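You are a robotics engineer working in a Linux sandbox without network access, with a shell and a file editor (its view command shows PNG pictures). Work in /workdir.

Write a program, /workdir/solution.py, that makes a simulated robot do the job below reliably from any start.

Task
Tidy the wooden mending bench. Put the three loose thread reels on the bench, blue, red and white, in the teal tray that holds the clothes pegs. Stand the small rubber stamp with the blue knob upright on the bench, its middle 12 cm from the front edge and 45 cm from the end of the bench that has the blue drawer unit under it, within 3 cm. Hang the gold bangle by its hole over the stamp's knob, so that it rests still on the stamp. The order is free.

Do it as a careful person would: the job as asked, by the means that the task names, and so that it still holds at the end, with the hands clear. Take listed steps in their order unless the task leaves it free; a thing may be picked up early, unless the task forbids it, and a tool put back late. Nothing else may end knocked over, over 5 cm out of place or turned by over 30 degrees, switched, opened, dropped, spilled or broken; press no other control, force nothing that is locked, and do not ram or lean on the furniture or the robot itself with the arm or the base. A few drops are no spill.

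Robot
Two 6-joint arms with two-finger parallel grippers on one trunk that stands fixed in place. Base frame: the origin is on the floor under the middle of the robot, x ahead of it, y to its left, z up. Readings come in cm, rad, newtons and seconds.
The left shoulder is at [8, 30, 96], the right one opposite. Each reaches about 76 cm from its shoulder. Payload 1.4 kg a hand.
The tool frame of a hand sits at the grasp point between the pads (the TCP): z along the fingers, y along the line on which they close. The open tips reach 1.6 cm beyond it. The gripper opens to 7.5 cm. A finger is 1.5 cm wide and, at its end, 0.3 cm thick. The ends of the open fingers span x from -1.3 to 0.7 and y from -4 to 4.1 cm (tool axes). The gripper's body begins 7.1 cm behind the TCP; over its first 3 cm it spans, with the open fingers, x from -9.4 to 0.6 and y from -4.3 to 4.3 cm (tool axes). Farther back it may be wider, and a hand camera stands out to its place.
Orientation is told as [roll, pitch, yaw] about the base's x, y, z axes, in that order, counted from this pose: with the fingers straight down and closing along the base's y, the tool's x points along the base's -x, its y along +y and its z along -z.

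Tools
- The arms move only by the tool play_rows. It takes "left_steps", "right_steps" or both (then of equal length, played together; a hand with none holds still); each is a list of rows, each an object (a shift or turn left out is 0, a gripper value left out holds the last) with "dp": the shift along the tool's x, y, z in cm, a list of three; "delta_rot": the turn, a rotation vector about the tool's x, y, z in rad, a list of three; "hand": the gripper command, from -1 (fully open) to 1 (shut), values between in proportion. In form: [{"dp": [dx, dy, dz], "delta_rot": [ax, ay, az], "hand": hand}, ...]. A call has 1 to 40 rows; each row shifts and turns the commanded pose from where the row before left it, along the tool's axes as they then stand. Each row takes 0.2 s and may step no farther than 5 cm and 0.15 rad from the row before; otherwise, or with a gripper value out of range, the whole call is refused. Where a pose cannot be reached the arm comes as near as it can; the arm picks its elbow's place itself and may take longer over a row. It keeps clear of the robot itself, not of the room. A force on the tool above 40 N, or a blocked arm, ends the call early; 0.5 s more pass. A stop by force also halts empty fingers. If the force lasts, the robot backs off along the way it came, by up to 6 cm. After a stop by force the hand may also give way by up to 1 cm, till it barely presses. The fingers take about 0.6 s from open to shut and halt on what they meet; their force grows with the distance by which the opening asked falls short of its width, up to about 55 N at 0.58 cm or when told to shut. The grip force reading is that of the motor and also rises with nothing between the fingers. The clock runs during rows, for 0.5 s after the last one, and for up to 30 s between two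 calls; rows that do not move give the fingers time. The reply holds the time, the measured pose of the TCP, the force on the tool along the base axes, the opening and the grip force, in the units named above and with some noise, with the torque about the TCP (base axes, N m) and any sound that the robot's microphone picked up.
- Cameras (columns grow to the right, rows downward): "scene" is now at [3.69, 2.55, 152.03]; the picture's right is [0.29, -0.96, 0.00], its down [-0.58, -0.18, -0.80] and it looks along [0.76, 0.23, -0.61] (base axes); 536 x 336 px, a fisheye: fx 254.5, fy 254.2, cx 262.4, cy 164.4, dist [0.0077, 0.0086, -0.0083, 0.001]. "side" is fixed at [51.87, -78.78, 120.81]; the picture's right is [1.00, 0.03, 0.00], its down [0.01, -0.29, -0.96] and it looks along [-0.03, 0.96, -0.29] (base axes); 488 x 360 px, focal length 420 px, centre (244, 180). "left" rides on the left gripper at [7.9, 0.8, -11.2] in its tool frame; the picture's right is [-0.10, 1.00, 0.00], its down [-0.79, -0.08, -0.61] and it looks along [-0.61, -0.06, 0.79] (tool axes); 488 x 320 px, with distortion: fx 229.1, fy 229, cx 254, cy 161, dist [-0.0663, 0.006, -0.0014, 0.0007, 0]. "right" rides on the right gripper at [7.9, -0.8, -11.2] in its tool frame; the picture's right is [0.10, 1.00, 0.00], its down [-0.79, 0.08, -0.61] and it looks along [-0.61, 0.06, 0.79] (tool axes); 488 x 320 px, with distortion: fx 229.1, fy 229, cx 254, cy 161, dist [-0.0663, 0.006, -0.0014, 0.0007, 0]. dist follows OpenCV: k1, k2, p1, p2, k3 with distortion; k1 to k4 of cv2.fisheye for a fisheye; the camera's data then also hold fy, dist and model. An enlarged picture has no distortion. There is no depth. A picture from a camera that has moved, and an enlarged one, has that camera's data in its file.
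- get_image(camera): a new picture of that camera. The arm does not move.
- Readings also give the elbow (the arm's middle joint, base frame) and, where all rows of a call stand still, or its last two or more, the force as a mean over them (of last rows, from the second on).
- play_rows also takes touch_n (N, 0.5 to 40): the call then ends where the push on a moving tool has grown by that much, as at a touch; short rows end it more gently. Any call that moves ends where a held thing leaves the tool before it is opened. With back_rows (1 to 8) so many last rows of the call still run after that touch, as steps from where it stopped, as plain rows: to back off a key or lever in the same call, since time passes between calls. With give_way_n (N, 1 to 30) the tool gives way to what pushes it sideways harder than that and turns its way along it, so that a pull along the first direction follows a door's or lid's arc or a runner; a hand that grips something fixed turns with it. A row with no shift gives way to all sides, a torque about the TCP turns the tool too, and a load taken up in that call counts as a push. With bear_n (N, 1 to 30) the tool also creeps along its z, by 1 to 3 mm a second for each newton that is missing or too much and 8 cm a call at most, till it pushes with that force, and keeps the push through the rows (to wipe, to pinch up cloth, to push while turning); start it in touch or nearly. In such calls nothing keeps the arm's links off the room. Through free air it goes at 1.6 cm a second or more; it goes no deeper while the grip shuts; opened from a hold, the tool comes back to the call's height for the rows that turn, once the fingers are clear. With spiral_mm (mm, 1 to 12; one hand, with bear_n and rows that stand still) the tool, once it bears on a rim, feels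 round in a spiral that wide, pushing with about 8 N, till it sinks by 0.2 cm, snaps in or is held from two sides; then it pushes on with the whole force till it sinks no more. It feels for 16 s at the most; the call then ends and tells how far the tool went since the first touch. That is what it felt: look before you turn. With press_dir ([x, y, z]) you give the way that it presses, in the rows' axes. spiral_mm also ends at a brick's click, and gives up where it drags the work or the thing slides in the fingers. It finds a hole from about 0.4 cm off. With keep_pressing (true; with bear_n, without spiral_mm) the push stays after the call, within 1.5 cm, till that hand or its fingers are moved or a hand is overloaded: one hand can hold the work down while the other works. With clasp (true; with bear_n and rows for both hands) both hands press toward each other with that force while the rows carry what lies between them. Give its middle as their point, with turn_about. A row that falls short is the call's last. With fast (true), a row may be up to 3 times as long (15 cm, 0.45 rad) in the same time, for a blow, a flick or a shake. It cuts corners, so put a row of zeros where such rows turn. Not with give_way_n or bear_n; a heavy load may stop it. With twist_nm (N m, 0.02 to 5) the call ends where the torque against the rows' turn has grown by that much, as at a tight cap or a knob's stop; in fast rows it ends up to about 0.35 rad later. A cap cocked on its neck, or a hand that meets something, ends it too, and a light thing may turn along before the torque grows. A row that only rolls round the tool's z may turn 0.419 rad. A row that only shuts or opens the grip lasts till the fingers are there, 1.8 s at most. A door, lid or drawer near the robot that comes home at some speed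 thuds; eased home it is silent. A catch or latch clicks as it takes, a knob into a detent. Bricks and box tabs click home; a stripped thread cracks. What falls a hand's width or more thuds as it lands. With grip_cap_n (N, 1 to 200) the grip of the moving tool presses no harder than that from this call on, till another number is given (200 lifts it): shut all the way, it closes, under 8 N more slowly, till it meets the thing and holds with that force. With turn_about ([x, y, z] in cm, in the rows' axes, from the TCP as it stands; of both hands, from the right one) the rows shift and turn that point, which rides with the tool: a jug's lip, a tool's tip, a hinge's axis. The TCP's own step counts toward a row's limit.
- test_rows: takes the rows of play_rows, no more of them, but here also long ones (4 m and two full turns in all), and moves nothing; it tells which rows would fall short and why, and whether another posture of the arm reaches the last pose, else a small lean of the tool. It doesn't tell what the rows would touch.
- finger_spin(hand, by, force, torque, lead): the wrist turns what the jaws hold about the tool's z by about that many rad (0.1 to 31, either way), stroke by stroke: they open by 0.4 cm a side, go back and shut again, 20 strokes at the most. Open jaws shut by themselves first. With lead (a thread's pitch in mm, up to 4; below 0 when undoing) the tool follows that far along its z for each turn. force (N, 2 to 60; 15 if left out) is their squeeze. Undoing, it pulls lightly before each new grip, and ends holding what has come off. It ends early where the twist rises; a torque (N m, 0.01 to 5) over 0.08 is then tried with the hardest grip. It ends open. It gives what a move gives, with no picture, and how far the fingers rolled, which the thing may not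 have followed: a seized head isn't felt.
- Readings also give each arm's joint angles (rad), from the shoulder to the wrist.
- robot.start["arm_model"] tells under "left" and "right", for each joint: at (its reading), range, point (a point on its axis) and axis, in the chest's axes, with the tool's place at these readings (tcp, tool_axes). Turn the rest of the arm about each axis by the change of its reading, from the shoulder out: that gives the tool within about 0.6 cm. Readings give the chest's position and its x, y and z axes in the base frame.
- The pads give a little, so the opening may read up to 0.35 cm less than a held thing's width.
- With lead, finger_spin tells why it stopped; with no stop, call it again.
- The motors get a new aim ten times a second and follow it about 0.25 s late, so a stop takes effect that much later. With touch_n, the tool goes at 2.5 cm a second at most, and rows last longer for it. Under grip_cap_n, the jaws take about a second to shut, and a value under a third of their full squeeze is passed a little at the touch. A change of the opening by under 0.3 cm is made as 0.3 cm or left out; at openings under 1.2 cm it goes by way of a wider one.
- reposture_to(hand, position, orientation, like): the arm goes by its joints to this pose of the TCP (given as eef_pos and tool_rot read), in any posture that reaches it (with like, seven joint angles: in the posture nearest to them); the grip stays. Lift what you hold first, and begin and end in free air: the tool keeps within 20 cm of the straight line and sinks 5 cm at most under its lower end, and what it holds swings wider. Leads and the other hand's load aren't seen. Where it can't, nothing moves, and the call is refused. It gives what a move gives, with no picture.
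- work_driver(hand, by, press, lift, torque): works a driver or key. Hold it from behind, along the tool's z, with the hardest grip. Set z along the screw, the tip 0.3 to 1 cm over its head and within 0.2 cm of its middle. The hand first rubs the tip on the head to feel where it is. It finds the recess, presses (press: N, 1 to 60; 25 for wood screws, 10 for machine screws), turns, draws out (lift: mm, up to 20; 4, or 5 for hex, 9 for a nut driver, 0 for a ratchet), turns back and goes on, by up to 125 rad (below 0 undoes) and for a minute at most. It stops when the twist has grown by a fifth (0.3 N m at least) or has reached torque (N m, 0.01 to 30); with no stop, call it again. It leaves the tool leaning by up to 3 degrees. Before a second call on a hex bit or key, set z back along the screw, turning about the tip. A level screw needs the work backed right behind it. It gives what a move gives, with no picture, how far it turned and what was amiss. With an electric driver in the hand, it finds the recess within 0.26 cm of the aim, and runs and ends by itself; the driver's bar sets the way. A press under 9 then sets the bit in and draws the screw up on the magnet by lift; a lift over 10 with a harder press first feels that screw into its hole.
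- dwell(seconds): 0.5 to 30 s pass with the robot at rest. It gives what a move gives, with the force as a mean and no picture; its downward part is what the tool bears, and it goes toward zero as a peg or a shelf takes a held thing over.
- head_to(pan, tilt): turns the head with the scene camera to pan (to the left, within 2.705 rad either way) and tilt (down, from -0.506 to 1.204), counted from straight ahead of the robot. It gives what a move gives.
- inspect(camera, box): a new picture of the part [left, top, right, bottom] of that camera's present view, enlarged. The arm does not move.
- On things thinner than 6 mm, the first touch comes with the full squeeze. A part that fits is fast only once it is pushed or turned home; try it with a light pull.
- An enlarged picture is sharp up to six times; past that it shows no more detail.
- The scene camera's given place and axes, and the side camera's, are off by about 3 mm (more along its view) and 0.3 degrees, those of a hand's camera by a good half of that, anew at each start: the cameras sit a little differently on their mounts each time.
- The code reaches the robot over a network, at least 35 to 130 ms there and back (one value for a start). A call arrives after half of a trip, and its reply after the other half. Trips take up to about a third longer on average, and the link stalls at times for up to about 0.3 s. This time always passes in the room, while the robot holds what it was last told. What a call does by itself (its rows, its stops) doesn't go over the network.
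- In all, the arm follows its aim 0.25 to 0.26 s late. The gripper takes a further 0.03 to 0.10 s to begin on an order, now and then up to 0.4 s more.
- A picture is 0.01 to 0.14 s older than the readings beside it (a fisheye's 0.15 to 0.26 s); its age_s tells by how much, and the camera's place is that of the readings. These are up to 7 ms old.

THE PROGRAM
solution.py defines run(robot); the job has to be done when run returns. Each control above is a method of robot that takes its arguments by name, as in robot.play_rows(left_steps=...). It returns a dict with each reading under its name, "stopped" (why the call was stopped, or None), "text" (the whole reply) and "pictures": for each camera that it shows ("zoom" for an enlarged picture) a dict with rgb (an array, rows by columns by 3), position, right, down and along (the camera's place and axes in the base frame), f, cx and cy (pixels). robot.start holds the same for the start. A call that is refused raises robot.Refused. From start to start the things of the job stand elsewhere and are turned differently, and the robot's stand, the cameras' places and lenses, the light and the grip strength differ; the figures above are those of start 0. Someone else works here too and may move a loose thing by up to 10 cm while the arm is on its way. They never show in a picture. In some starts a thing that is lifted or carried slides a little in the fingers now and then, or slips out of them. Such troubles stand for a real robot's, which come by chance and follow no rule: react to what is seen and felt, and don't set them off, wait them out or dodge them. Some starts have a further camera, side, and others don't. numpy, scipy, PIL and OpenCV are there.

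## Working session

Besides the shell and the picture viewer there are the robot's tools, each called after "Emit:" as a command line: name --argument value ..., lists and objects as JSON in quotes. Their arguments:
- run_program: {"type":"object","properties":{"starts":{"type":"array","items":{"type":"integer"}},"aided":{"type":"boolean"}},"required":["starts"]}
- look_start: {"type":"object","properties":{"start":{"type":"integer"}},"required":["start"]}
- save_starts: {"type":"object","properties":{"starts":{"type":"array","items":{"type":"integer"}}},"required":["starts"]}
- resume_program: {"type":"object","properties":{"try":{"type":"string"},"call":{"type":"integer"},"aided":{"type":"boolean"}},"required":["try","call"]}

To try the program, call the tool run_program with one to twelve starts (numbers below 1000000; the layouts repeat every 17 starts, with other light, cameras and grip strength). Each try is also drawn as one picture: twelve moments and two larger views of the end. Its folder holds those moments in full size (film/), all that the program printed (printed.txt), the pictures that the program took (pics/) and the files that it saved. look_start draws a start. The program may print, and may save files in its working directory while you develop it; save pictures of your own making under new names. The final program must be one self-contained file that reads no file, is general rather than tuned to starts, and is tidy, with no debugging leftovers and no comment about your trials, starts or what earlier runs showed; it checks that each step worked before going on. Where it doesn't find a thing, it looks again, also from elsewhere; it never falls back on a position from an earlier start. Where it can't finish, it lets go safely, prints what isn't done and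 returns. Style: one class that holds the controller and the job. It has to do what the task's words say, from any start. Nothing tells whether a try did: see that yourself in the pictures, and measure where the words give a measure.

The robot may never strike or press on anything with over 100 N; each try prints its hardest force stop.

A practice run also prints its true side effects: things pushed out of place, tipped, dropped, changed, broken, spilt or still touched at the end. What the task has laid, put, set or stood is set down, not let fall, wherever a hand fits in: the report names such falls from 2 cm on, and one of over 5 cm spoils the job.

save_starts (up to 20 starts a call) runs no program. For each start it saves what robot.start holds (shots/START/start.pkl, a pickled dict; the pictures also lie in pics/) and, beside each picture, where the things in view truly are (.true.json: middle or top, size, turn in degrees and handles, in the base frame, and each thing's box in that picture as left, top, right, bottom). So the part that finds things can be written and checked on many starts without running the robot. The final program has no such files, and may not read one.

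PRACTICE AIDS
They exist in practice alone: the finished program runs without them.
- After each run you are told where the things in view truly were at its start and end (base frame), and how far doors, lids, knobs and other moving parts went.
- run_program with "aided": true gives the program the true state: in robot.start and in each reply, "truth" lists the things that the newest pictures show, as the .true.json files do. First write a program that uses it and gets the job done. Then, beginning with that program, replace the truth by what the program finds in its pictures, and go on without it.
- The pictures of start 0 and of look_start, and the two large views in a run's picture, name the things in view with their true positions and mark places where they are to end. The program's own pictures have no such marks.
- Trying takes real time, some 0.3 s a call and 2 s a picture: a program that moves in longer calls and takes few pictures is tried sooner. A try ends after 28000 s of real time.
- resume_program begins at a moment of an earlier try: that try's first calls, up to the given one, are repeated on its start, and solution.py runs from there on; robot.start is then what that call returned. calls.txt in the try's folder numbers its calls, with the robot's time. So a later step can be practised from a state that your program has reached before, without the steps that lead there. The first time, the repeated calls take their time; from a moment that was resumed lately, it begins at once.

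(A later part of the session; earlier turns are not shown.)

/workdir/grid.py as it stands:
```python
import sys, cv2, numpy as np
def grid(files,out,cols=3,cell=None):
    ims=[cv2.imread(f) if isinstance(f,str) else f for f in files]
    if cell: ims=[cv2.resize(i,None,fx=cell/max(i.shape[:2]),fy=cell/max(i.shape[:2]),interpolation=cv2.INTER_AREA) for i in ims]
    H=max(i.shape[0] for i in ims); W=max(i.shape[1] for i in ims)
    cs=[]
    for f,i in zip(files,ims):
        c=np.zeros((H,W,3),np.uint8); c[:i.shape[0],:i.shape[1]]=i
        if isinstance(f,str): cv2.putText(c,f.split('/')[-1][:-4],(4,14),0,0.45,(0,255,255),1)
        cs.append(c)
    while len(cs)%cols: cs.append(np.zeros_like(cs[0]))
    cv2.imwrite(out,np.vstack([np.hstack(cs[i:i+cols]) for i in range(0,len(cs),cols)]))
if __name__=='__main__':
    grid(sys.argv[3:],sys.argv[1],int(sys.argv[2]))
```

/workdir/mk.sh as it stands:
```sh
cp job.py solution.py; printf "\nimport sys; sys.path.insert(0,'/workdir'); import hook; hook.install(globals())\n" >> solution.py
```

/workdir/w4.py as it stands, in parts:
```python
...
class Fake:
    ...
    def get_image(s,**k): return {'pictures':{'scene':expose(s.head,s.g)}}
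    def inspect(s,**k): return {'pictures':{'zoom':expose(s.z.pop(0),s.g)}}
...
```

```bash
cd /workdir && sed -n 1005,1095p job.py; ls runs | tail -30; ls runs/017_start48; cat replay.py; cat ed.py
```

```text
        for grip in sorted(options, key=lambda grip: grip.cost):
            kind = grip.hand, *np.round(grip.axes[2], 2)
            if best and grip.cost > best.total - 0.3:
                break
            if kind not in failed:
                drop = self.drops(grip.hand, self.as_load(thing, grip, grip.place, grip.axes), grip.axes, spots)
                if drop is None:
                    failed.add(kind)
                elif best is None or grip.cost + drop.cost < best.total:
                    best, grip.total = grip, grip.cost + drop.cost
        return best

    @staticmethod
    def as_load(thing, grip, place, axes):
        ring = thing.name == 'bangle'               # its shadow on the bench blurs its outline till it is lifted
        return Record(name=thing.name, place=axes.T @ (thing.place - place), axes=axes.T @ thing.axes, width=grip.width,
                      opening=grip.width + (1.0 if ring else 1.6), doubt=0.5 if ring else 0.015)

    @staticmethod
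    def spot(place, rise, cost=0.0, on='bench', stand=False, turn_cost=lambda tool, thing: 0):
        """A place of support, how high above it a load arrives, and what makes one way of setting it down better."""
        return Record(place=place, rise=rise, cost=cost, on=on, stand=stand, turn_cost=turn_cost)

    def tray_spots(self, name):
        """Steady places on the pegs, apart from the reels there and out of the way to those still on the bench."""
        tray = self.things['tray']
        places = flat(self.pegs.spots @ tray.axes.T + tray.place) + PEG_TOP * UP
        costs = -14 * self.pegs.margins - 0.1 * (places - tray.place) @ self.inward
        for other in (self.things[other] for other in REELS if other != name and other in self.things):
            way = turn(self.bearing('right', other.place) * UP)[:, 0]
            if self.in_tray(other.name):
                lane = other.place + np.clip((places - other.place) @ way, 0, 10)[:, None] * way
                costs += 4 * np.maximum(4.2 - apart(places, other.place), 0) ** 2
                costs += 2 * ramp(apart(places, lane), 3.5, 2)
            else:
                lane = other.place + np.clip((places - other.place) @ way, -18, 0)[:, None] * way
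                costs += 0.5 * np.maximum(6 - apart(places, lane), 0)
        spots, costs = [], costs - costs.min()
        for _ in range(3):
            k = costs.argmin()
            spots.append(self.spot(places[k], 4.6, costs[k], on='tray'))
            costs = np.where(apart(places, places[k]) < 2.5, np.inf, costs)
        return spots

    def stamp_spots(self, _):
        """The block should lie across the way a hand comes in, so that the bangle is held over one of its ends."""
        bangle = self.things['bangle'].place if 'bangle' in self.things else self.goal
        hand = min(SIDE, key=lambda hand: self.reach(hand, bangle))
        across = self.bearing(hand, self.goal) + np.pi / 2
        return [self.spot(self.goal, 2.2, turn_cost=lambda tool, thing: 1.5 * max(
            abs(wrap(heading(thing[:, 0]) - across, np.pi)) - 0.3, 0))]

    def knob_spots(self, _):
        stamp = self.things['stamp']
        return [self.spot(flat(stamp.place) + BLOCK_TOP * UP, 6.6, on='stamp', turn_cost=lambda tool, thing: 2 * max(
            abs(wrap(heading(tool[:, 1]) - heading(stamp.axes[:, 0]), np.pi)) - 0.25, 0))]

    def bare_spots(self, name):
        """Bare wood that both arms reach, away from the other things and from the stamp's place."""

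        def knob_away(_, axes):                     # a stamp that lies can be stood up if its knob is to the front
            return 6 * max(axes[:, 2] @ self.inward + 0.8, 0) * (name == 'stamp' and axes[2, 2] < 0.75)

        places = self.bench_points(np.arange(6, 20, 2), np.arange(-18, 19, 2))
        around = places[:, None] + lattice(span(4, 1), span(4, 1), [0])
        pixels = project(self.overview, around)
        bare = (sample(self.overview.maps['wood'], pixels) * sample(self.overview.free, pixels)).mean(1) > 0.95
        for other, thing in self.things.items():
            bare &= (distance_to(thing, places + UP) > 5.5) | (other == name)
        bare &= (apart(places, self.goal) > 9.5) | (name != 'bangle')
        places = sorted(places[bare], key=lambda place: np.hypot(place[0] - 35, place[1]))[:6]
        return [self.spot(place, 2.2, 0.2 * k, turn_cost=knob_away) for k, place in enumerate(places)]

    def standing_spots(self, name):
        return [self.spot(spot.place, spot.rise, spot.cost, stand=True) for spot in self.bare_spots(name)]

    # ------------------------------------------------------------------ handling

    def pick(self, thing, grip):
        hand = grip.hand
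        self.park('left' if hand == 'right' else 'right')
        far, near = self.approach(thing, grip.place, grip.axes)
        self.travel(hand, *far)
        self.set_opening(hand, grip.opening)
        self.survey()
        if apart(self.things[thing.name].place, thing.place) > 0.6:
            raise Setback(f'the {thing.name} has been moved')
        self.failed_grips.append(grip)
        if not self.sight(hand, thing, 3.0 if hand in self.sighted else 4.0):
            self.error[hand] = NO_ERROR
            self.sighted.discard(hand)
011_start21
012_start22
012_start23
012_start24
012_start25
012_start26
012_start27
012_start29
012_start30
012_start31
012_start32
012_start34
012_start35
013_start36
013_start37
013_start38
013_start39
015_start37
017_start36
017_start37
017_start38
017_start39
017_start40
017_start41
017_start42
017_start43
017_start44
017_start46
017_start47
017_start48
calls.pkl
calls.txt
film
film.png
fits.pkl
log.txt
pics
printed.txt
solution.py
# replays a try's recorded calls through the code that made them and dumps the state at each look
import pickle,sys,copy,importlib,numpy as np
job=importlib.import_module(sys.argv[1])
class Done(BaseException): pass
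class Fake:
    class Refused(Exception): pass
    def __init__(s,start,calls): s.start=start; s.calls=calls; s.n=0
    def __getattr__(s,name):
        def f(**k):
            if s.n>=len(s.calls) or s.calls[s.n][0]!=name: raise Done(f'diverged at {s.n} {name}')
            s.n+=1; return s.calls[s.n-1][2]
        return f
for run in sys.argv[2:]:
    st,c=pickle.load(open(run+'/calls.pkl','rb')); r=Fake(st,c); J=job.BenchJob(r); out=[]
    def snap():
        return copy.deepcopy({k:getattr(J,k) for k in ('aim','error','sighted','held','things','goal','inward')}|{'reading':{k:v for k,v in J.reading.items() if k!='pictures'}})
    def spy(name):
        f=getattr(J,name)
        def g(*a,**k):
            s=snap(); shared=any(hasattr(x,'maps') for x in (*a,*k.values())); n=r.n+(not shared)
            res=f(*a,**k)
            out.append(dict(kind=name,n=n,state=s,args=[x for x in a if not hasattr(x,'maps')],kw={q:x for q,x in k.items() if not hasattr(x,'maps')},shared=shared,result=res,after=snap())); return res
        setattr(J,name,g)
    for n in ('sight','check_load','survey'): spy(n)
    try: J.run()
    except Done as e: print(run,e)
    pickle.dump(out,open('data/'+run.split('/')[-1]+'.pkl','wb')); print(run,len(out),r.n,len(c),flush=True)
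class Ed:
    def __init__(e,f='/workdir/job.py'): e.f=f; e.s=open(f).read()
    def rep(e,a,b,n=1):
        assert e.s.count(a)==n,(e.s.count(a),a); e.s=e.s.replace(a,b)
    def cut(e,a,b,new):
        assert e.s.count(a)==1,(e.s.count(a),a); i=e.s.index(a); j=e.s.index(b,i); e.s=e.s[:i]+new+e.s[j:]
    def save(e): open(e.f,'w').write(e.s)
```

```bash
cd /workdir && grep -n "PLAN" runs/017_start48/log.txt; awk '/PLAN.*bangle/{f=1} f' runs/017_start48/log.txt | cut -c1-230 | head -75
```

```text
5:PLAN#8 red reel [44.42  2.97 88.  ] ('right', 3.2, 'z', array([ 0.4 ,  0.34, -0.85]), array([44.26,  2.84, 88.87]))
50:PLAN#37 white reel [52.22 -2.43 88.  ] ('right', 4.2, 'z', array([ 0.37,  0.22, -0.9 ]), array([52.03, -2.55, 88.89]))
96:PLAN#67 blue reel [60.97 -4.89 88.  ] ('right', 4.1, 'z', array([ 0.66,  0.15, -0.73]), array([60.79, -4.93, 88.83]))
143:PLAN#98 stamp [58.69  6.19 89.8 ] ('left', 2.2, 'z', array([ 0.55, -0.25, -0.8 ]), array([58.51,  6.27, 91.75]))
187:PLAN#126 bangle [63.31 17.4  86.5 ] ('left', 2.6, 'z', array([ 0.55, -0.32, -0.77]), array([62.97, 20.97, 87.73]))
239:PLAN#159 bangle [49.46  5.74 88.36] ('right', 15.4, 'z', array([ 0.72,  0.4 , -0.57]), array([45.73,  5.53, 87.57]))
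249:PLAN#167 bangle [49.47  5.74 88.36] ('left', 15.5, 'z', array([ 0.65, -0.56, -0.52]), array([45.87,  6.21, 87.56]))
301:PLAN#200 bangle [49.19  3.74 88.36] None
302:PLAN#200 bangle [49.19  3.74 88.36] ('right', 8.8, 'z', array([ 0.5 ,  0.69, -0.52]), array([45.99,  4.25, 90.28]))
311:PLAN#207 bangle [49.2   3.73 88.36] None
312:PLAN#207 bangle [49.2   3.73 88.36] ('right', 8.2, 'z', array([ 0.41,  0.73, -0.56]), array([45.83,  3.81, 90.  ]))
357:PLAN#236 stamp [49.23 -3.32 87.54] None
358:PLAN#236 stamp [49.23 -3.32 87.54] None
360:PLAN#237 stamp [49.21 -3.25 87.54] None
361:PLAN#237 stamp [49.21 -3.25 87.54] None
363:PLAN#238 stamp [49.25 -3.23 87.54] None
364:PLAN#238 stamp [49.25 -3.23 87.54] None
366:PLAN#239 stamp [49.25 -3.22 87.54] None
367:PLAN#239 stamp [49.25 -3.22 87.54] None
369:PLAN#240 stamp [49.21 -3.22 87.54] None
370:PLAN#240 stamp [49.21 -3.22 87.54] None
372:PLAN#241 stamp [49.26 -3.21 87.54] None
373:PLAN#241 stamp [49.26 -3.21 87.54] None
375:PLAN#242 stamp [49.27 -3.21 87.54] None
376:PLAN#242 stamp [49.27 -3.21 87.54] None
PLAN#126 bangle [63.31 17.4  86.5 ] ('left', 2.6, 'z', array([ 0.55, -0.32, -0.77]), array([62.97, 20.97, 87.73]))
    play#127 l true [53.17 26.85 97.67] lag [ 0.33 -0.31 -0.17] F [-5.7, -0.4, -1.2] w 4.67 
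   open#128 l 2.6 -> 2.58 0.1 [53.37 26.86 97.66] 
  survey#129 tray[ 50.43 -22.5   88.  ]0.64 bang[63.4  17.42 86.5 ]0.71 red [ 53.95 -24.76  89.4 ]0.67 whit[ 53.8  -15.98  89.4 ]0.72 blue[ 46.52 -24.7   89.4 ]0.66 stam[49.97  4.72 89.8 ]0.71
   see#130 bangle 0.64  off [ 0.11 -0.52  0.48] error l [-0.14 -0.22 -0.13] [-0.95 -0.91  5.07]
    play#131 l true [61.83 21.94 90.99] lag [-0.15 -0.21 -0.98] F [0.0, 0.7, 1.2] w 2.58 
   see#132 bangle 0.62  off [-0.    0.24 -0.02] error l [-0.15 -0.44 -0.05] [-0.85 -0.83  5.15]
    play#133 l true [61.63 21.78 89.57] lag [-0.08 -0.09 -0.68] F [-2.9, 1.0, 1.0] w 2.58 
     miss [-0.05  0.05 -0.43] 
    play#134 l true [62.84 21.03 88.54] lag [ 0.13 -0.16 -0.45] F [-6.3, 0.4, 0.4] w 2.58 
     miss [-0.13  0.06 -0.2 ] 
   see#135 bangle 0.54  off [ 0.11 -0.08  0.01] error l [-0.07 -0.38 -0.13] [-0.97 -0.54  5.13]
    play#136 l true [63.05 21.04 88.12] lag [-0.34 -0.23 -1.55] F [3.2, 1.4, 5.5] w 2.55 
    play#137 l true [63.05 21.05 88.13] lag [-0.32 -0.2  -1.42] F [2.1, 0.7, 4.8] w 2.55 
     miss [0.08 0.08 0.4 ] 
   open#138 l 0 -> 0.9 23.8 [63.25 21.09 87.95] 
   load#139 0.55 [ 0.82 -2.72  2.11] up [0. 0. 1.]
    play#140 l true [63.24 21.05 90.44] lag [ 0.13 -0.13  0.62] F [-3.9, 0.1, -2.0] w 0.9 
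     miss [-0.01 -0.04  0.49] 
   drop [49.97  4.72 88.5 ] [51.55  7.54 90.43] [ 0.34 -0.55 -0.76] 0.2
    play#141 l true [51.53  7.92 97.13] lag [ 0.02 -0.38 -0.1 ] F [-5.8, 2.5, -1.8] w 0.9 
  survey#142 tray[ 50.45 -22.52  88.  ]0.65 red [ 53.96 -24.76  89.4 ]0.66 whit[ 53.81 -15.98  89.4 ]0.71 blue[ 46.52 -24.7   89.4 ]0.66 stam[50.01  4.71 89.8 ]0.73
   drop [50.01  4.71 88.5 ] [51.58  7.54 90.43] [ 0.34 -0.55 -0.76] 0.1
   load#143 0.26 0.52 [ 1.01 -2.86  2.97] up [-0.09 -0.11  0.99]
   see#143 stamp 0.67  off [-0.47  0.07  0.03] error l [-0.42 -0.22  0.07] [-1.42 -0.6   5.17]
   drop [50.01  4.71 88.5 ] [51.29  8.39 90.68] [ 0.34 -0.59 -0.73] 0.2
    play#144 l true [51.35  8.42 97.16] lag [-0.05  0.03  0.78] F [5.9, -2.4, 0.5] w 0.9 
     miss [ 0.06  0.03 -0.12] 
   load#145 0.55 0.55 [ 0.98 -2.87  2.93] up [ 0.   -0.01  1.  ]
   see#145 stamp 0.68  off [0.17 0.38 0.23] error l [-0.28 -0.48  0.44] [-1.38 -0.23  5.18]
   drop [50.01  4.71 88.5 ] [51.29  8.39 90.62] [ 0.34 -0.59 -0.73] 0.2
    play#146 l true [51.38  8.42 91.64] lag [-0.08  0.03 -0.54] F [-0.1, -0.7, 1.4] w 0.9 
    play#147 l true [51.27  8.35 91.65] lag [ 0.05 -0.01  0.89] F [3.2, -0.7, -0.8] w 0.9 
    play#148 l true [51.32  8.52 92.18] lag [ 0.06 -0.09  1.01] F [-2.3, -0.5, -2.5] w 0.9 
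     miss [0.03 0.13 0.05] 
   load#149 0.57 0.56 [ 0.99 -2.87  2.95] up [-0. -0.  1.]
   see#149 stamp 0.60  off [-0.12  0.06  0.09] error l [-0.3  -0.4   0.58] [-0.83 -1.1   5.2 ]
   drop [50.01  4.71 88.5 ] [51.3   8.39 90.64] [ 0.34 -0.59 -0.73] 0.2
    play#150 l true [51.06  8.52 90.85] lag [-0.04 -0.09 -0.46] F [-1.0, 1.1, 0.6] w 0.9 
    play#151 l true [51.43  8.38 91.36] lag [ 0.18 -0.23  0.99] F [-0.8, 0.3, -2.6] w 0.9 
     miss [ 0.14 -0.02  0.02] 
    play#152 l true [51.46  8.39 90.28] lag [-0.2   0.02 -0.58] F [0.3, 0.5, 1.8] w 0.9 
    play#153 l true [51.39  8.41 90.33] lag [-0.15 -0.    0.68] F [4.1, -1.8, -0.5] w 0.9 
     miss [ 0.09  0.02 -0.21] 
   open#154 l 1.9 -> 1.9 0.1 [51.37  8.4  90.35] 
    play#155 l true [51.33  8.42 92.07] lag [ 0.1  -0.05  0.98] F [0.0, 0.2, -1.8] w 1.9 
     miss [-0.04  0.02 -0.08] 
    play#156 l true [51.88  9.5  95.35] lag [0.03 0.07 1.08] F [-0.8, -1.0, -1.4] w 1.9 
     miss [ 0.12 -0.03 -0.  ] 
    play#157 l true [ 25.07  43.85 104.77] lag [-0.07  0.14  0.23] F [-2.1, -1.5, -2.9] w 1.9 
   hung#159 0.20 0.25 0.21 0.29 0.23 0.24 0.33 0.12 0.22 0.33 0.33 0.15 0.33 0.33 0.12 0.22 0.28 0.33 0.22 0.23 0.28 0.21 0.22 0.23 0.17 0.57 [49.46  5.74 88.36] [-0.51  0.29  0.81]
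  survey#159 tray[ 50.44 -22.5   88.  ]0.64 red [ 53.95 -24.76  89.4 ]0.66 whit[ 53.8  -15.98  89.4 ]0.72 blue[ 46.51 -24.7   89.4 ]0.66 stam[50.    4.73 89.8 ]0.59 bang[49.46  5.74 88.36]0.57
PLAN#159 bangle [49.46  5.74 88.36] ('right', 15.4, 'z', array([ 0.72,  0.4 , -0.57]), array([45.73,  5.53, 87.57]))
    play#160 r true [35.9  -0.36 97.33] lag [0.24 0.54 0.17] F [-0.8, -3.1, -0.7] w 4.1 
   open#161 r 2.6 -> 2.6 0.1 [35.99 -0.14 97.46] 
   hung#163 0.19 0.20 0.29 0.26 0.19 0.26 0.32 0.11 0.22 0.32 0.32 0.18 0.32 0.42 0.11 0.24 0.31 0.32 0.24 0.24 0.28 0.21 0.24 0.24 0.17 0.37 [49.67  5.52 89.  ] [-0.  0.  1.]
  survey#163 tray[ 50.44 -22.5   88.  ]0.64 red [ 53.95 -24.76  89.4 ]0.67 whit[ 53.8  -15.98  89.4 ]0.72 blue[ 46.53 -24.7   89.4 ]0.66 stam[49.88  4.74 89.8 ]0.62 bang[49.46  5.74 88.36]0.57
   see#164 bangle 0.32 FAILED off [ 2.1   2.19 -2.34] error r [-0.52 -0.25 -0.26] [ 1.25 -1.99 -4.35]
  !!#164 pick the bangle is not where it was
    play#165 r true [ 25.03 -44.02 104.79] lag [-0.03  0.02  0.21] F [-1.4, 3.5, -4.7] w 2.6 
   hung#167 0.21 0.25 0.26 0.30 0.25 0.24 0.33 0.18 0.22 0.33 0.32 0.12 0.33 0.33 0.12 0.23 0.33 0.32 0.23 0.23 0.30 0.17 0.23 0.23 0.20 0.57 [49.47  5.74 88.36] [-0.51  0.29  0.81]
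  survey#167 tray[ 50.43 -22.5   88.  ]0.64 red [ 53.95 -24.76  89.4 ]0.66 whit[ 53.8  -15.98  89.4 ]0.72 blue[ 46.53 -24.69  89.4 ]0.66 stam[49.91  4.79 89.8 ]0.65 bang[49.47  5.74 88.36]0.57
PLAN#167 bangle [49.47  5.74 88.36] ('left', 15.5, 'z', array([ 0.65, -0.56, -0.52]), array([45.87,  6.21, 87.56]))
    play#168 l true [37.6  13.52 97.46] lag [-0.09 -0.17  0.03] F [-0.9, 2.3, 0.7] w 1.9 
   open#169 l 2.6 -> 2.6 0.0 [37.61 13.53 97.46] 
   hung#171 0.24 0.25 0.27 0.29 0.24 0.25 0.33 0.18 0.22 0.33 0.33 0.14 0.34 0.33 0.12 0.23 0.33 0.33 0.22 0.23 0.33 0.17 0.22 0.22 0.17 0.57 [49.48  5.75 88.36] [-0.51  0.29  0.81]
  survey#171 tray[ 50.43 -22.51  88.  ]0.64 red [ 53.95 -24.76  89.4 ]0.66 whit[ 53.8  -15.98  89.4 ]0.72 blue[ 46.54 -24.69  89.4 ]0.66 stam[49.92  4.78 89.8 ]0.65 bang[49.48  5.75 88.36]0.57
   see#172 bangle 0.46  off [-0.48 -0.33 -0.81] error l [-0.86  0.29  0.32] [-1.56  0.44  6.17]
    play#173 l true [44.97  7.31 94.16] lag [-0.24 -0.13 -0.31] F [1.8, 0.1, 2.6] w 2.6 
   see#174 bangle 0.37  off [-0.2   0.38  0.24] error l [-1.02  0.02  0.8 ] [-2.58  0.85  7.07]
    play#175 l true [44.81  7.15 93.96] lag [-0.14  0.12  0.4 ] F [0.7, -1.5, -1.6] w 2.6 
     miss [ 0.08 -0.03  0.11] 
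    play#176 l true [45.87  6.01 88.11] lag [-0.23 -0.04 -0.3 ] F [0.1, 0.0, 2.5] w 2.6 
    play#177 l true [45.94  6.21 88.42] lag [-0.05  0.09  0.51] F [0.8, -0.8, -1.6] w 2.6 
     miss [ 0.07  0.   -0.14] 
```

```bash
cd /workdir && sed -n 146,157p runs/017_start48/calls.txt | cut -c1-150; grep -n "PLAN.*bangle" runs/017_start41/log.txt | head -3; awk '/PLAN.*bangle/{f=1} f' runs/017_start41/log.txt | cut -c1-200 | sed -n 18,52p; python3 -c "
import json,glob
f=sorted(glob.glob('shots/17/pics/*scene*true.json')+glob.glob('shots/17/*scene*true.json'))[0]
for t in json.load(open(f)) if isinstance(json.load(open(f)),list) else [json.load(open(f))]: print(str(t)[:1500])
" | grep -i "bangle\|stamp" | cut -c1-500
```

```text
146 214.2 s play_rows
147 215.7 s play_rows
148 217.2 s play_rows
149 217.3 s inspect
150 219.5 s play_rows
151 221.4 s play_rows
152 224.0 s play_rows
153 226.1 s play_rows
154 227.1 s play_rows
155 229.2 s play_rows
156 231.0 s play_rows
157 235.1 s play_rows
184:PLAN#123 bangle [44.94 15.7  86.5 ] ('left', 1.7, 'z', array([ 0.42, -0.38, -0.83]), array([45.26, 19.24, 87.77]))
235:PLAN#155 bangle [50.59  6.21 88.36] ('left', 14.0, 'z', array([ 0.6 , -0.6 , -0.54]), array([49.56,  9.67, 87.45]))
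283:PLAN#184 bangle [49.79  5.98 88.36] ('right', 12.5, 'z', array([ 0.73, -0.14, -0.67]), array([46.45,  7.61, 87.74]))
    play#137 l true [45.48 19.4  89.69] lag [ 0.41 -0.16  1.  ] F [-0.5, -0.1, -3.2] w 0.86 
     miss [-0.14  0.16 -0.32] 
   drop [50.65  4.86 88.5 ] [52.06  7.87 90.5 ] [ 0.3  -0.49 -0.82] 0.0
    play#138 l true [52.08  8.19 97.17] lag [-0.02 -0.32 -0.07] F [2.6, 0.4, 2.5] w 0.86 
  survey#139 tray[ 51.32 -22.2   88.  ]0.64 whit[ 51.58 -24.65  89.4 ]0.64 red [ 54.88 -15.87  89.4 ]0.63 blue[ 47.79 -25.69  89.4 ]0.62 stam[50.67  4.84 89.8 ]0.64
   drop [50.67  4.84 88.5 ] [52.08  7.85 90.5 ] [ 0.3  -0.49 -0.82] 0.0
   load#140 0.46 0.56 [ 0.29 -3.19  3.22] up [ 0.   -0.01  1.  ]
   see#140 stamp 0.70  off [-0.26 -0.1   0.2 ] error l [-0.2   0.69 -0.45] [-0.09 -0.82 -1.85]
   drop [50.67  4.84 88.5 ] [51.83  8.74 91.01] [ 0.3  -0.49 -0.81] 0.0
    play#141 l true [51.66  8.8  96.8 ] lag [0.06 0.06 1.  ] F [4.3, -1.9, -0.8] w 0.86 
    play#142 l true [51.74  8.76 97.74] lag [0.14 0.03 0.87] F [0.4, 0.2, -2.5] w 0.86 
     miss [-0.09  0.02  0.12] 
   load#143 0.49 0.55 [ 0.28 -3.19  3.21] up [ 0. -0.  1.]
   see#143 stamp 0.70  off [ 0.15  0.25 -0.  ] error l [-0.23  0.41 -0.36] [-0.04 -0.61 -1.75]
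   drop [50.67  4.84 88.5 ] [51.83  8.74 90.99] [ 0.3  -0.5  -0.81] 0.0
    play#144 l true [51.75  8.81 92.62] lag [0.05 0.02 0.22] F [3.5, -1.6, 0.8] w 0.86 
     miss [-0.08  0.07  0.13] 
   load#145 0.51 0.48 [ 0.29 -3.19  3.22] up [0. 0. 1.]
   see#145 stamp 0.67  off [ 0.08 -0.15  0.03] error l [-0.25  0.42 -0.47] [-0.97  1.79 -2.08]
   drop [50.67  4.84 88.5 ] [51.83  8.75 91.  ] [ 0.3  -0.5  -0.81] 0.0
    play#146 l true [51.81  8.84 91.28] lag [ 0.06 -0.08  0.78] F [4.3, -0.9, 0.3] w 0.86 
    play#147 l true [51.79  8.63 91.59] lag [ 0.19 -0.08  1.05] F [0.6, -1.2, -1.1] w 0.86 
     miss [-0.04 -0.12 -0.11] 
    play#148 l true [51.82  8.83 90.51] lag [ 0.03  0.11 -0.53] F [1.4, -1.2, 1.9] w 0.85 
    play#149 l true [51.73  8.75 90.82] lag [ 0.18 -0.11  0.94] F [-2.0, 0.2, -2.4] w 0.85 
     miss [-0.1   0.   -0.08] 
   open#150 l 1.9 -> 1.85 0.1 [51.71  8.72 90.85] 
    play#151 l true [51.78  8.69 92.53] lag [ 0.05 -0.02  1.01] F [1.3, -0.6, -1.7] w 1.85 
     miss [ 0.07 -0.03 -0.13] 
    play#152 l true [52.06  9.75 96.42] lag [0.07 0.16 0.48] F [-2.1, 0.4, -2.3] w 1.85 
     miss [ 0.01 -0.12  0.56] 
    play#153 l true [ 25.14  43.9  104.82] lag [-0.14  0.1   0.17] F [0.9, -0.2, -0.8] w 1.85 
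   hung#155 0.22 0.27 0.30 0.27 0.22 0.26 0.28 0.12 0.15 0.28 0.25 0.15 0.23 0.28 0.12 0.18 0.25 0.25 0.17 0.18 0.26 0.17 0.18 0.19 0.22 0.59 [50.59  6.21 88.36] [-0.29  0.5   0.81]
  survey#155 tray[ 51.33 -22.2   88.  ]0.63 whit[ 51.58 -24.65  89.4 ]0.64 red [ 54.88 -15.87  89.4 ]0.63 blue[ 47.79 -25.69  89.4 ]0.62 stam[50.61  4.89 89.8 ]0.67 bang[50.59  6.21 88.36]0.59
PLAN#155 bangle [50.59  6.21 88.36] ('left', 14.0, 'z', array([ 0.6 , -0.6 , -0.54]), array([49.56,  9.67, 87.45]))
{'time_s': 0.0, 'things': [{'name': 'thread reel', 'centre': [50.3, -4.7, 88.0], 'size': [2.7, 2.7, 4.0], 'yaw': 132.0, 'tilt': 0, 'foot_top_z': [86.0, 90.0], 'box': [264, 77, 272, 92]}, {'name': 'teal peg tray', 'top': [50.0, -22.0, 86.4], 'size': [17.6, 10.6], 'yaw': -90.0}, {'name': 'thread reel', 'centre': [41.7, 3.0, 88.0], 'size': [2.7, 2.7, 4.0], 'yaw': -177.0, 'tilt': 0, 'foot_top_z': [86.0, 90.0], 'box': [237, 101, 249, 116]}, {'name': 'thread reel', 'centre': [44.1, -6.6, 88.0], 'size'
```

```bash
cd /workdir && cat > probe.py <<'EOF'
# development only: replays a recorded try up to a call, then goes on live, logging the true ring and stamp
import pickle,os,json,numpy as np,cv2
class Stop(BaseException): pass
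def install(G):
    run0=G['run']
    def run(robot):
        rd,n,more=open('/workdir/resume.txt').read().split(); n=int(n); more=int(more)
        st,calls=pickle.load(open('/workdir/'+rd+'/calls.pkl','rb')); out=open('probe.txt','w')
        def look(k,name):
            r=robot.get_image(camera='scene'); t=r['truth']; t=t['things'] if isinstance(t,dict) else t
            for x in t:
                if 'bangle' in x['name'] or 'stamp' in x['name']: print(k,name,x,file=out,flush=True)
            for cam in ('left',):
                p=robot.inspect(camera=cam,box=[150,130,340,320])['pictures']['zoom']; cv2.imwrite(f'p{k}_{cam}.png',p['rgb'][:,:,::-1])
        class Proxy:
            Refused=robot.Refused; start=st; k=0
            def __getattr__(s,name):
                def f(**kw):
                    Proxy.k+=1; k=Proxy.k
                    if k<=n:
                        assert calls[k-1][0]==name
                        if k==n: look(k,name)
                        return calls[k-1][2]
                    if k>n+more: raise Stop
                    r=getattr(robot,name)(**kw); look(k,name); return r
                return f
        try: run0(Proxy())
        except Stop: pass
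    G['run']=run
EOF
sh mk.sh; echo "import probe; probe.install(globals())" >> solution.py; echo "runs/017_start48 149 8" > resume.txt
```

```text
(no output)
```

Emit:
resume_program --try "017_start48" --call 149 --aided true

```text
start 48: the program ran to its end; ended at 252 s after 26 calls; force stops 0; side effects: none; picture: runs/018_start48/film.png
truly, at the start (base frame, cm): thread reel middle [52.1, -2.2, 88.0], turned 152.0 degrees; teal peg tray top [50.0, -22.0, 86.4], turned -90.0 degrees; thread reel middle [44.3, 3.2, 88.0], turned -112.0 degrees; thread reel middle [60.8, -4.6, 88.0], turned 15.0 degrees; self-inking stamp middle [58.6, 6.4, 89.8], turned 76.0 degrees; mending bench top [58.0, -28.0, 86.0], turned -180.0 degrees; bangle middle [63.2, 17.7, 86.5], turned 30.0 degrees; denim pocket middle [51.7, 31.7, 86.1], its own corners [[59.1, 39.0, 86.1], [45.4, 39.4, 86.1], [44.6, 24.7, 86.1], [58.4, 24.3, 86.1]], 100% lying open; peg jaw middle [46.1, -26.8, 86.9], turned to -0.0 degrees (shut 0.0, open 20.0); clothes peg middle [47.1, -26.5, 86.9], turned -90.0 degrees; peg jaw middle [49.6, -26.8, 86.9], turned to -0.0 degrees (shut 0.0, open 20.0); peg jaw middle [46.1, -17.8, 86.9], turned to -0.0 degrees (shut 0.0, open 20.0); clothes peg middle [50.6, -26.5, 86.9], turned -90.0 degrees; clothes peg middle [47.1, -17.5, 86.9], turned -90.0 degrees; peg tray middle [50.0, -22.0, 88.0], turned -90.0 degrees; peg jaw middle [49.6, -17.8, 86.9], turned to -0.0 degrees (shut 0.0, open 20.0)
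truly, at the end (base frame, cm): thread reel middle [53.7, -15.7, 89.4], turned 137.0 degrees; teal peg tray top [50.0, -22.0, 86.4], turned -90.0 degrees; thread reel middle [53.8, -24.4, 89.4], turned -150.0 degrees; thread reel middle [46.4, -24.4, 89.4], turned 9.0 degrees; self-inking stamp middle [49.9, 4.9, 89.8], turned 70.0 degrees; mending bench top [58.0, -28.0, 86.0], turned -180.0 degrees; bangle middle [49.5, 6.1, 88.4], turned 11.0 degrees; soap end middle [49.0, -44.0, 86.5], turned -90.0 degrees; soap end middle [49.0, -38.0, 86.5], turned -150.0 degrees; peg jaw middle [46.1, -26.8, 86.9], turned to -0.0 degrees (shut 0.0, open 20.0); clothes peg middle [47.1, -26.5, 86.9], turned -90.0 degrees; peg jaw middle [49.6, -26.8, 86.9], turned to -0.0 degrees (shut 0.0, open 20.0); soap end middle [55.0, -44.0, 86.5], turned -120.0 degrees; denim pocket middle [51.7, 31.7, 86.1], its own corners [[59.1, 39.0, 86.1], [45.4, 39.4, 86.1], [44.6, 24.7, 86.1], [58.4, 24.3, 86.1]], 100% lying open; soap end middle [55.0, -38.0, 86.5], turned -180.0 degrees; clothes peg middle [50.6, -26.5, 86.9], turned -90.0 degrees
truly, parts that move: peg jaw turns from 0 (shut) to 20 (open) degrees: -0 at the start, -0 to -0 on the way, -0 at the end; peg jaw turns from 0 (shut) to 20 (open) degrees: -0 at the start, -0 to -0 on the way, -0 at the end; peg jaw turns from 0 (shut) to 20 (open) degrees: -0 at the start, -0 to -0 on the way, -0 at the end; peg jaw turns from 0 (shut) to 20 (open) degrees: -0 at the start, -0 to -0 on the way, -0 at the end; peg jaw turns from 0 (shut) to 20 (open) degrees: -0 at the start, -0 to -0 on the way, -0 at the end; peg jaw turns from 0 (shut) to 20 (open) degrees: -0 at the start, -0 to -0 on the way, -0 at the end; sewing machine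 crank turns from 0 (shut) to 360 (open) degrees: -0 at the start, -0 to -0 on the way, -0 at the end; presser foot slides from 0 (shut) to 27 (open) mm: 0 at the start, 0 to 0 on the way, 0 at the end
```

```bash
cd /workdir && cut -c1-200 runs/018_start48/probe.txt; python3 -c "
import cv2,glob,numpy as np
fs=[f'runs/018_start48/p{k}_left.png' for k in (149,151,152,153,154,155,156)]
ims=[cv2.resize(cv2.imread(f),(400,400)) for f in fs]
for im,f in zip(ims,fs): cv2.putText(im,f[-13:],(5,20),0,.6,(0,255,255),2)
ims.append(0*ims[0])
cv2.imwrite('v/a.png',np.vstack([np.hstack(ims[:4]),np.hstack(ims[4:])]))"
```

```text
149 inspect {'name': 'self-inking stamp', 'centre': [49.9, 4.9, 89.8], 'size': [6.0, 3.2, 7.6], 'yaw': 70.0, 'tilt': 0, 'foot_top_z': [86.0, 93.6], 'handles': [[49.9, 4.9, 92.0]]}
149 inspect {'name': 'bangle', 'centre': [49.7, 5.6, 90.7], 'size': [7.5, 7.6, 1.3], 'yaw': 8.0, 'tilt': 1, 'foot_top_z': [89.9, 91.5]}
150 play_rows {'name': 'self-inking stamp', 'centre': [49.9, 4.9, 89.8], 'size': [6.0, 3.2, 7.6], 'yaw': 70.0, 'tilt': 0, 'foot_top_z': [86.0, 93.6], 'handles': [[49.9, 4.9, 92.0]]}
150 play_rows {'name': 'bangle', 'centre': [49.3, 5.9, 89.3], 'size': [7.5, 7.6, 1.3], 'yaw': 8.0, 'tilt': 3, 'foot_top_z': [88.4, 90.2]}
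151 play_rows {'name': 'self-inking stamp', 'centre': [49.9, 4.9, 89.8], 'size': [6.0, 3.2, 7.6], 'yaw': 70.0, 'tilt': 0, 'foot_top_z': [86.0, 93.6], 'handles': [[49.9, 4.9, 92.0]]}
151 play_rows {'name': 'bangle', 'centre': [49.5, 5.8, 89.4], 'size': [7.5, 7.6, 1.3], 'yaw': 8.0, 'tilt': 2, 'foot_top_z': [88.5, 90.3]}
152 play_rows {'name': 'self-inking stamp', 'centre': [49.9, 4.9, 89.8], 'size': [6.0, 3.2, 7.6], 'yaw': 70.0, 'tilt': 0, 'foot_top_z': [86.0, 93.6], 'handles': [[49.9, 4.9, 92.0]]}
152 play_rows {'name': 'bangle', 'centre': [49.6, 5.7, 89.0], 'size': [7.5, 7.6, 1.3], 'yaw': 8.0, 'tilt': 2, 'foot_top_z': [88.2, 89.8]}
153 play_rows {'name': 'self-inking stamp', 'centre': [49.9, 4.9, 89.8], 'size': [6.0, 3.2, 7.6], 'yaw': 70.0, 'tilt': 0, 'foot_top_z': [86.0, 93.6], 'handles': [[49.9, 4.9, 92.0]]}
153 play_rows {'name': 'bangle', 'centre': [49.5, 6.1, 88.4], 'size': [7.5, 7.6, 1.3], 'yaw': 11.0, 'tilt': 34, 'foot_top_z': [84.9, 91.9]}
154 play_rows {'name': 'self-inking stamp', 'centre': [49.9, 4.9, 89.8], 'size': [6.0, 3.2, 7.6], 'yaw': 70.0, 'tilt': 0, 'foot_top_z': [86.0, 93.6], 'handles': [[49.9, 4.9, 92.0]]}
154 play_rows {'name': 'bangle', 'centre': [49.5, 6.1, 88.4], 'size': [7.5, 7.6, 1.3], 'yaw': 11.0, 'tilt': 34, 'foot_top_z': [84.9, 91.9]}
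155 play_rows {'name': 'self-inking stamp', 'centre': [49.9, 4.9, 89.8], 'size': [6.0, 3.2, 7.6], 'yaw': 70.0, 'tilt': 0, 'foot_top_z': [86.0, 93.6], 'handles': [[49.9, 4.9, 92.0]]}
155 play_rows {'name': 'bangle', 'centre': [49.5, 6.1, 88.4], 'size': [7.5, 7.6, 1.3], 'yaw': 11.0, 'tilt': 34, 'foot_top_z': [84.9, 91.9]}
156 play_rows {'name': 'self-inking stamp', 'centre': [49.9, 4.9, 89.8], 'size': [6.0, 3.2, 7.6], 'yaw': 70.0, 'tilt': 0, 'foot_top_z': [86.0, 93.6], 'handles': [[49.9, 4.9, 92.0]]}
156 play_rows {'name': 'bangle', 'centre': [49.5, 6.1, 88.4], 'size': [7.5, 7.6, 1.3], 'yaw': 11.0, 'tilt': 34, 'foot_top_z': [84.9, 91.9]}
157 inspect {'name': 'self-inking stamp', 'centre': [49.9, 4.9, 89.8], 'size': [6.0, 3.2, 7.6], 'yaw': 70.0, 'tilt': 0, 'foot_top_z': [86.0, 93.6], 'handles': [[49.9, 4.9, 92.0]]}
157 inspect {'name': 'bangle', 'centre': [49.5, 6.1, 88.4], 'size': [7.5, 7.6, 1.3], 'yaw': 11.0, 'tilt': 34, 'foot_top_z': [84.9, 91.9]}
```

View /workdir/v/a.png

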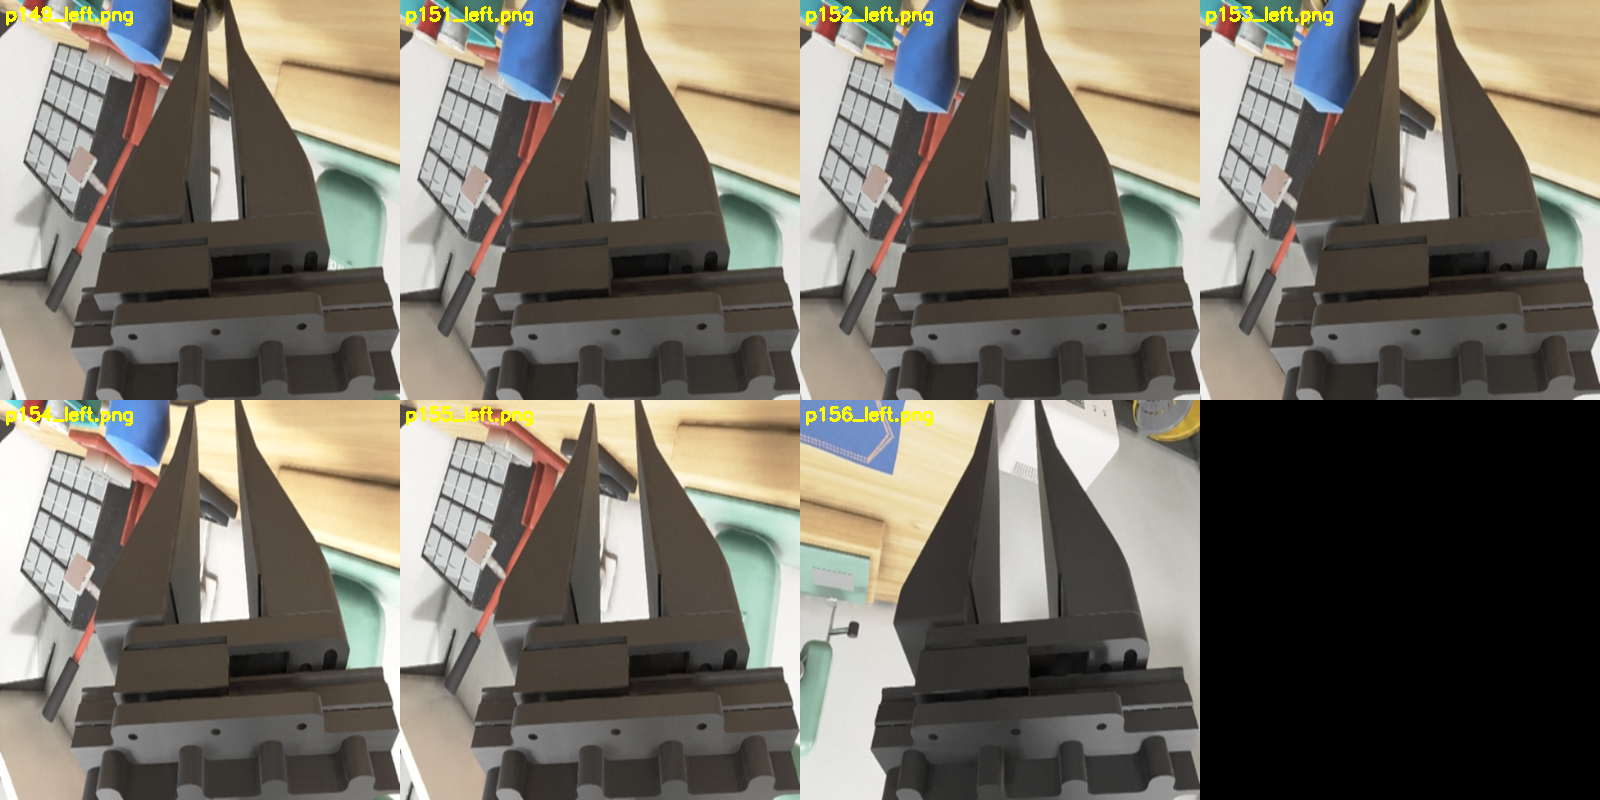

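```bash
cd /workdir && cat fits.py; cat > d1.py <<'EOF'
import pickle,sys,numpy as np,cv2,importlib
import job
from types import SimpleNamespace as R
run=sys.argv[1]; ns=list(map(int,sys.argv[2:]))
st,c=pickle.load(open(run+'/calls.pkl','rb'))
ims=[]
for n in ns:
    im=c[n-1][2]['pictures']['zoom']['rgb'][:,:,::-1]; print(c[n-1][1],im.shape)
    ims.append(cv2.resize(im,None,fx=620/im.shape[0],fy=620/im.shape[0]))
cv2.imwrite('v/b.png',np.hstack(ims))
EOF
python3 fits.py runs/017_start48 135 149; python3 d1.py runs/017_start48 145 149
```

```text
import sys,pickle
from grid import grid
F=pickle.load(open(sys.argv[1]+'/fits.pkl','rb')); lo,hi=(int(sys.argv[2]),int(sys.argv[3])) if len(sys.argv)>2 else (0,1e9)
grid([im for n,im in F if lo<=n<=hi],'v/a.png',8,190 if len(F)>24 and len(sys.argv)<3 else None)
{'camera': 'left', 'box': [131, 0, 306, 176]} (321, 488, 3)
{'camera': 'left', 'box': [130, 33, 288, 189]} (321, 488, 3)
```

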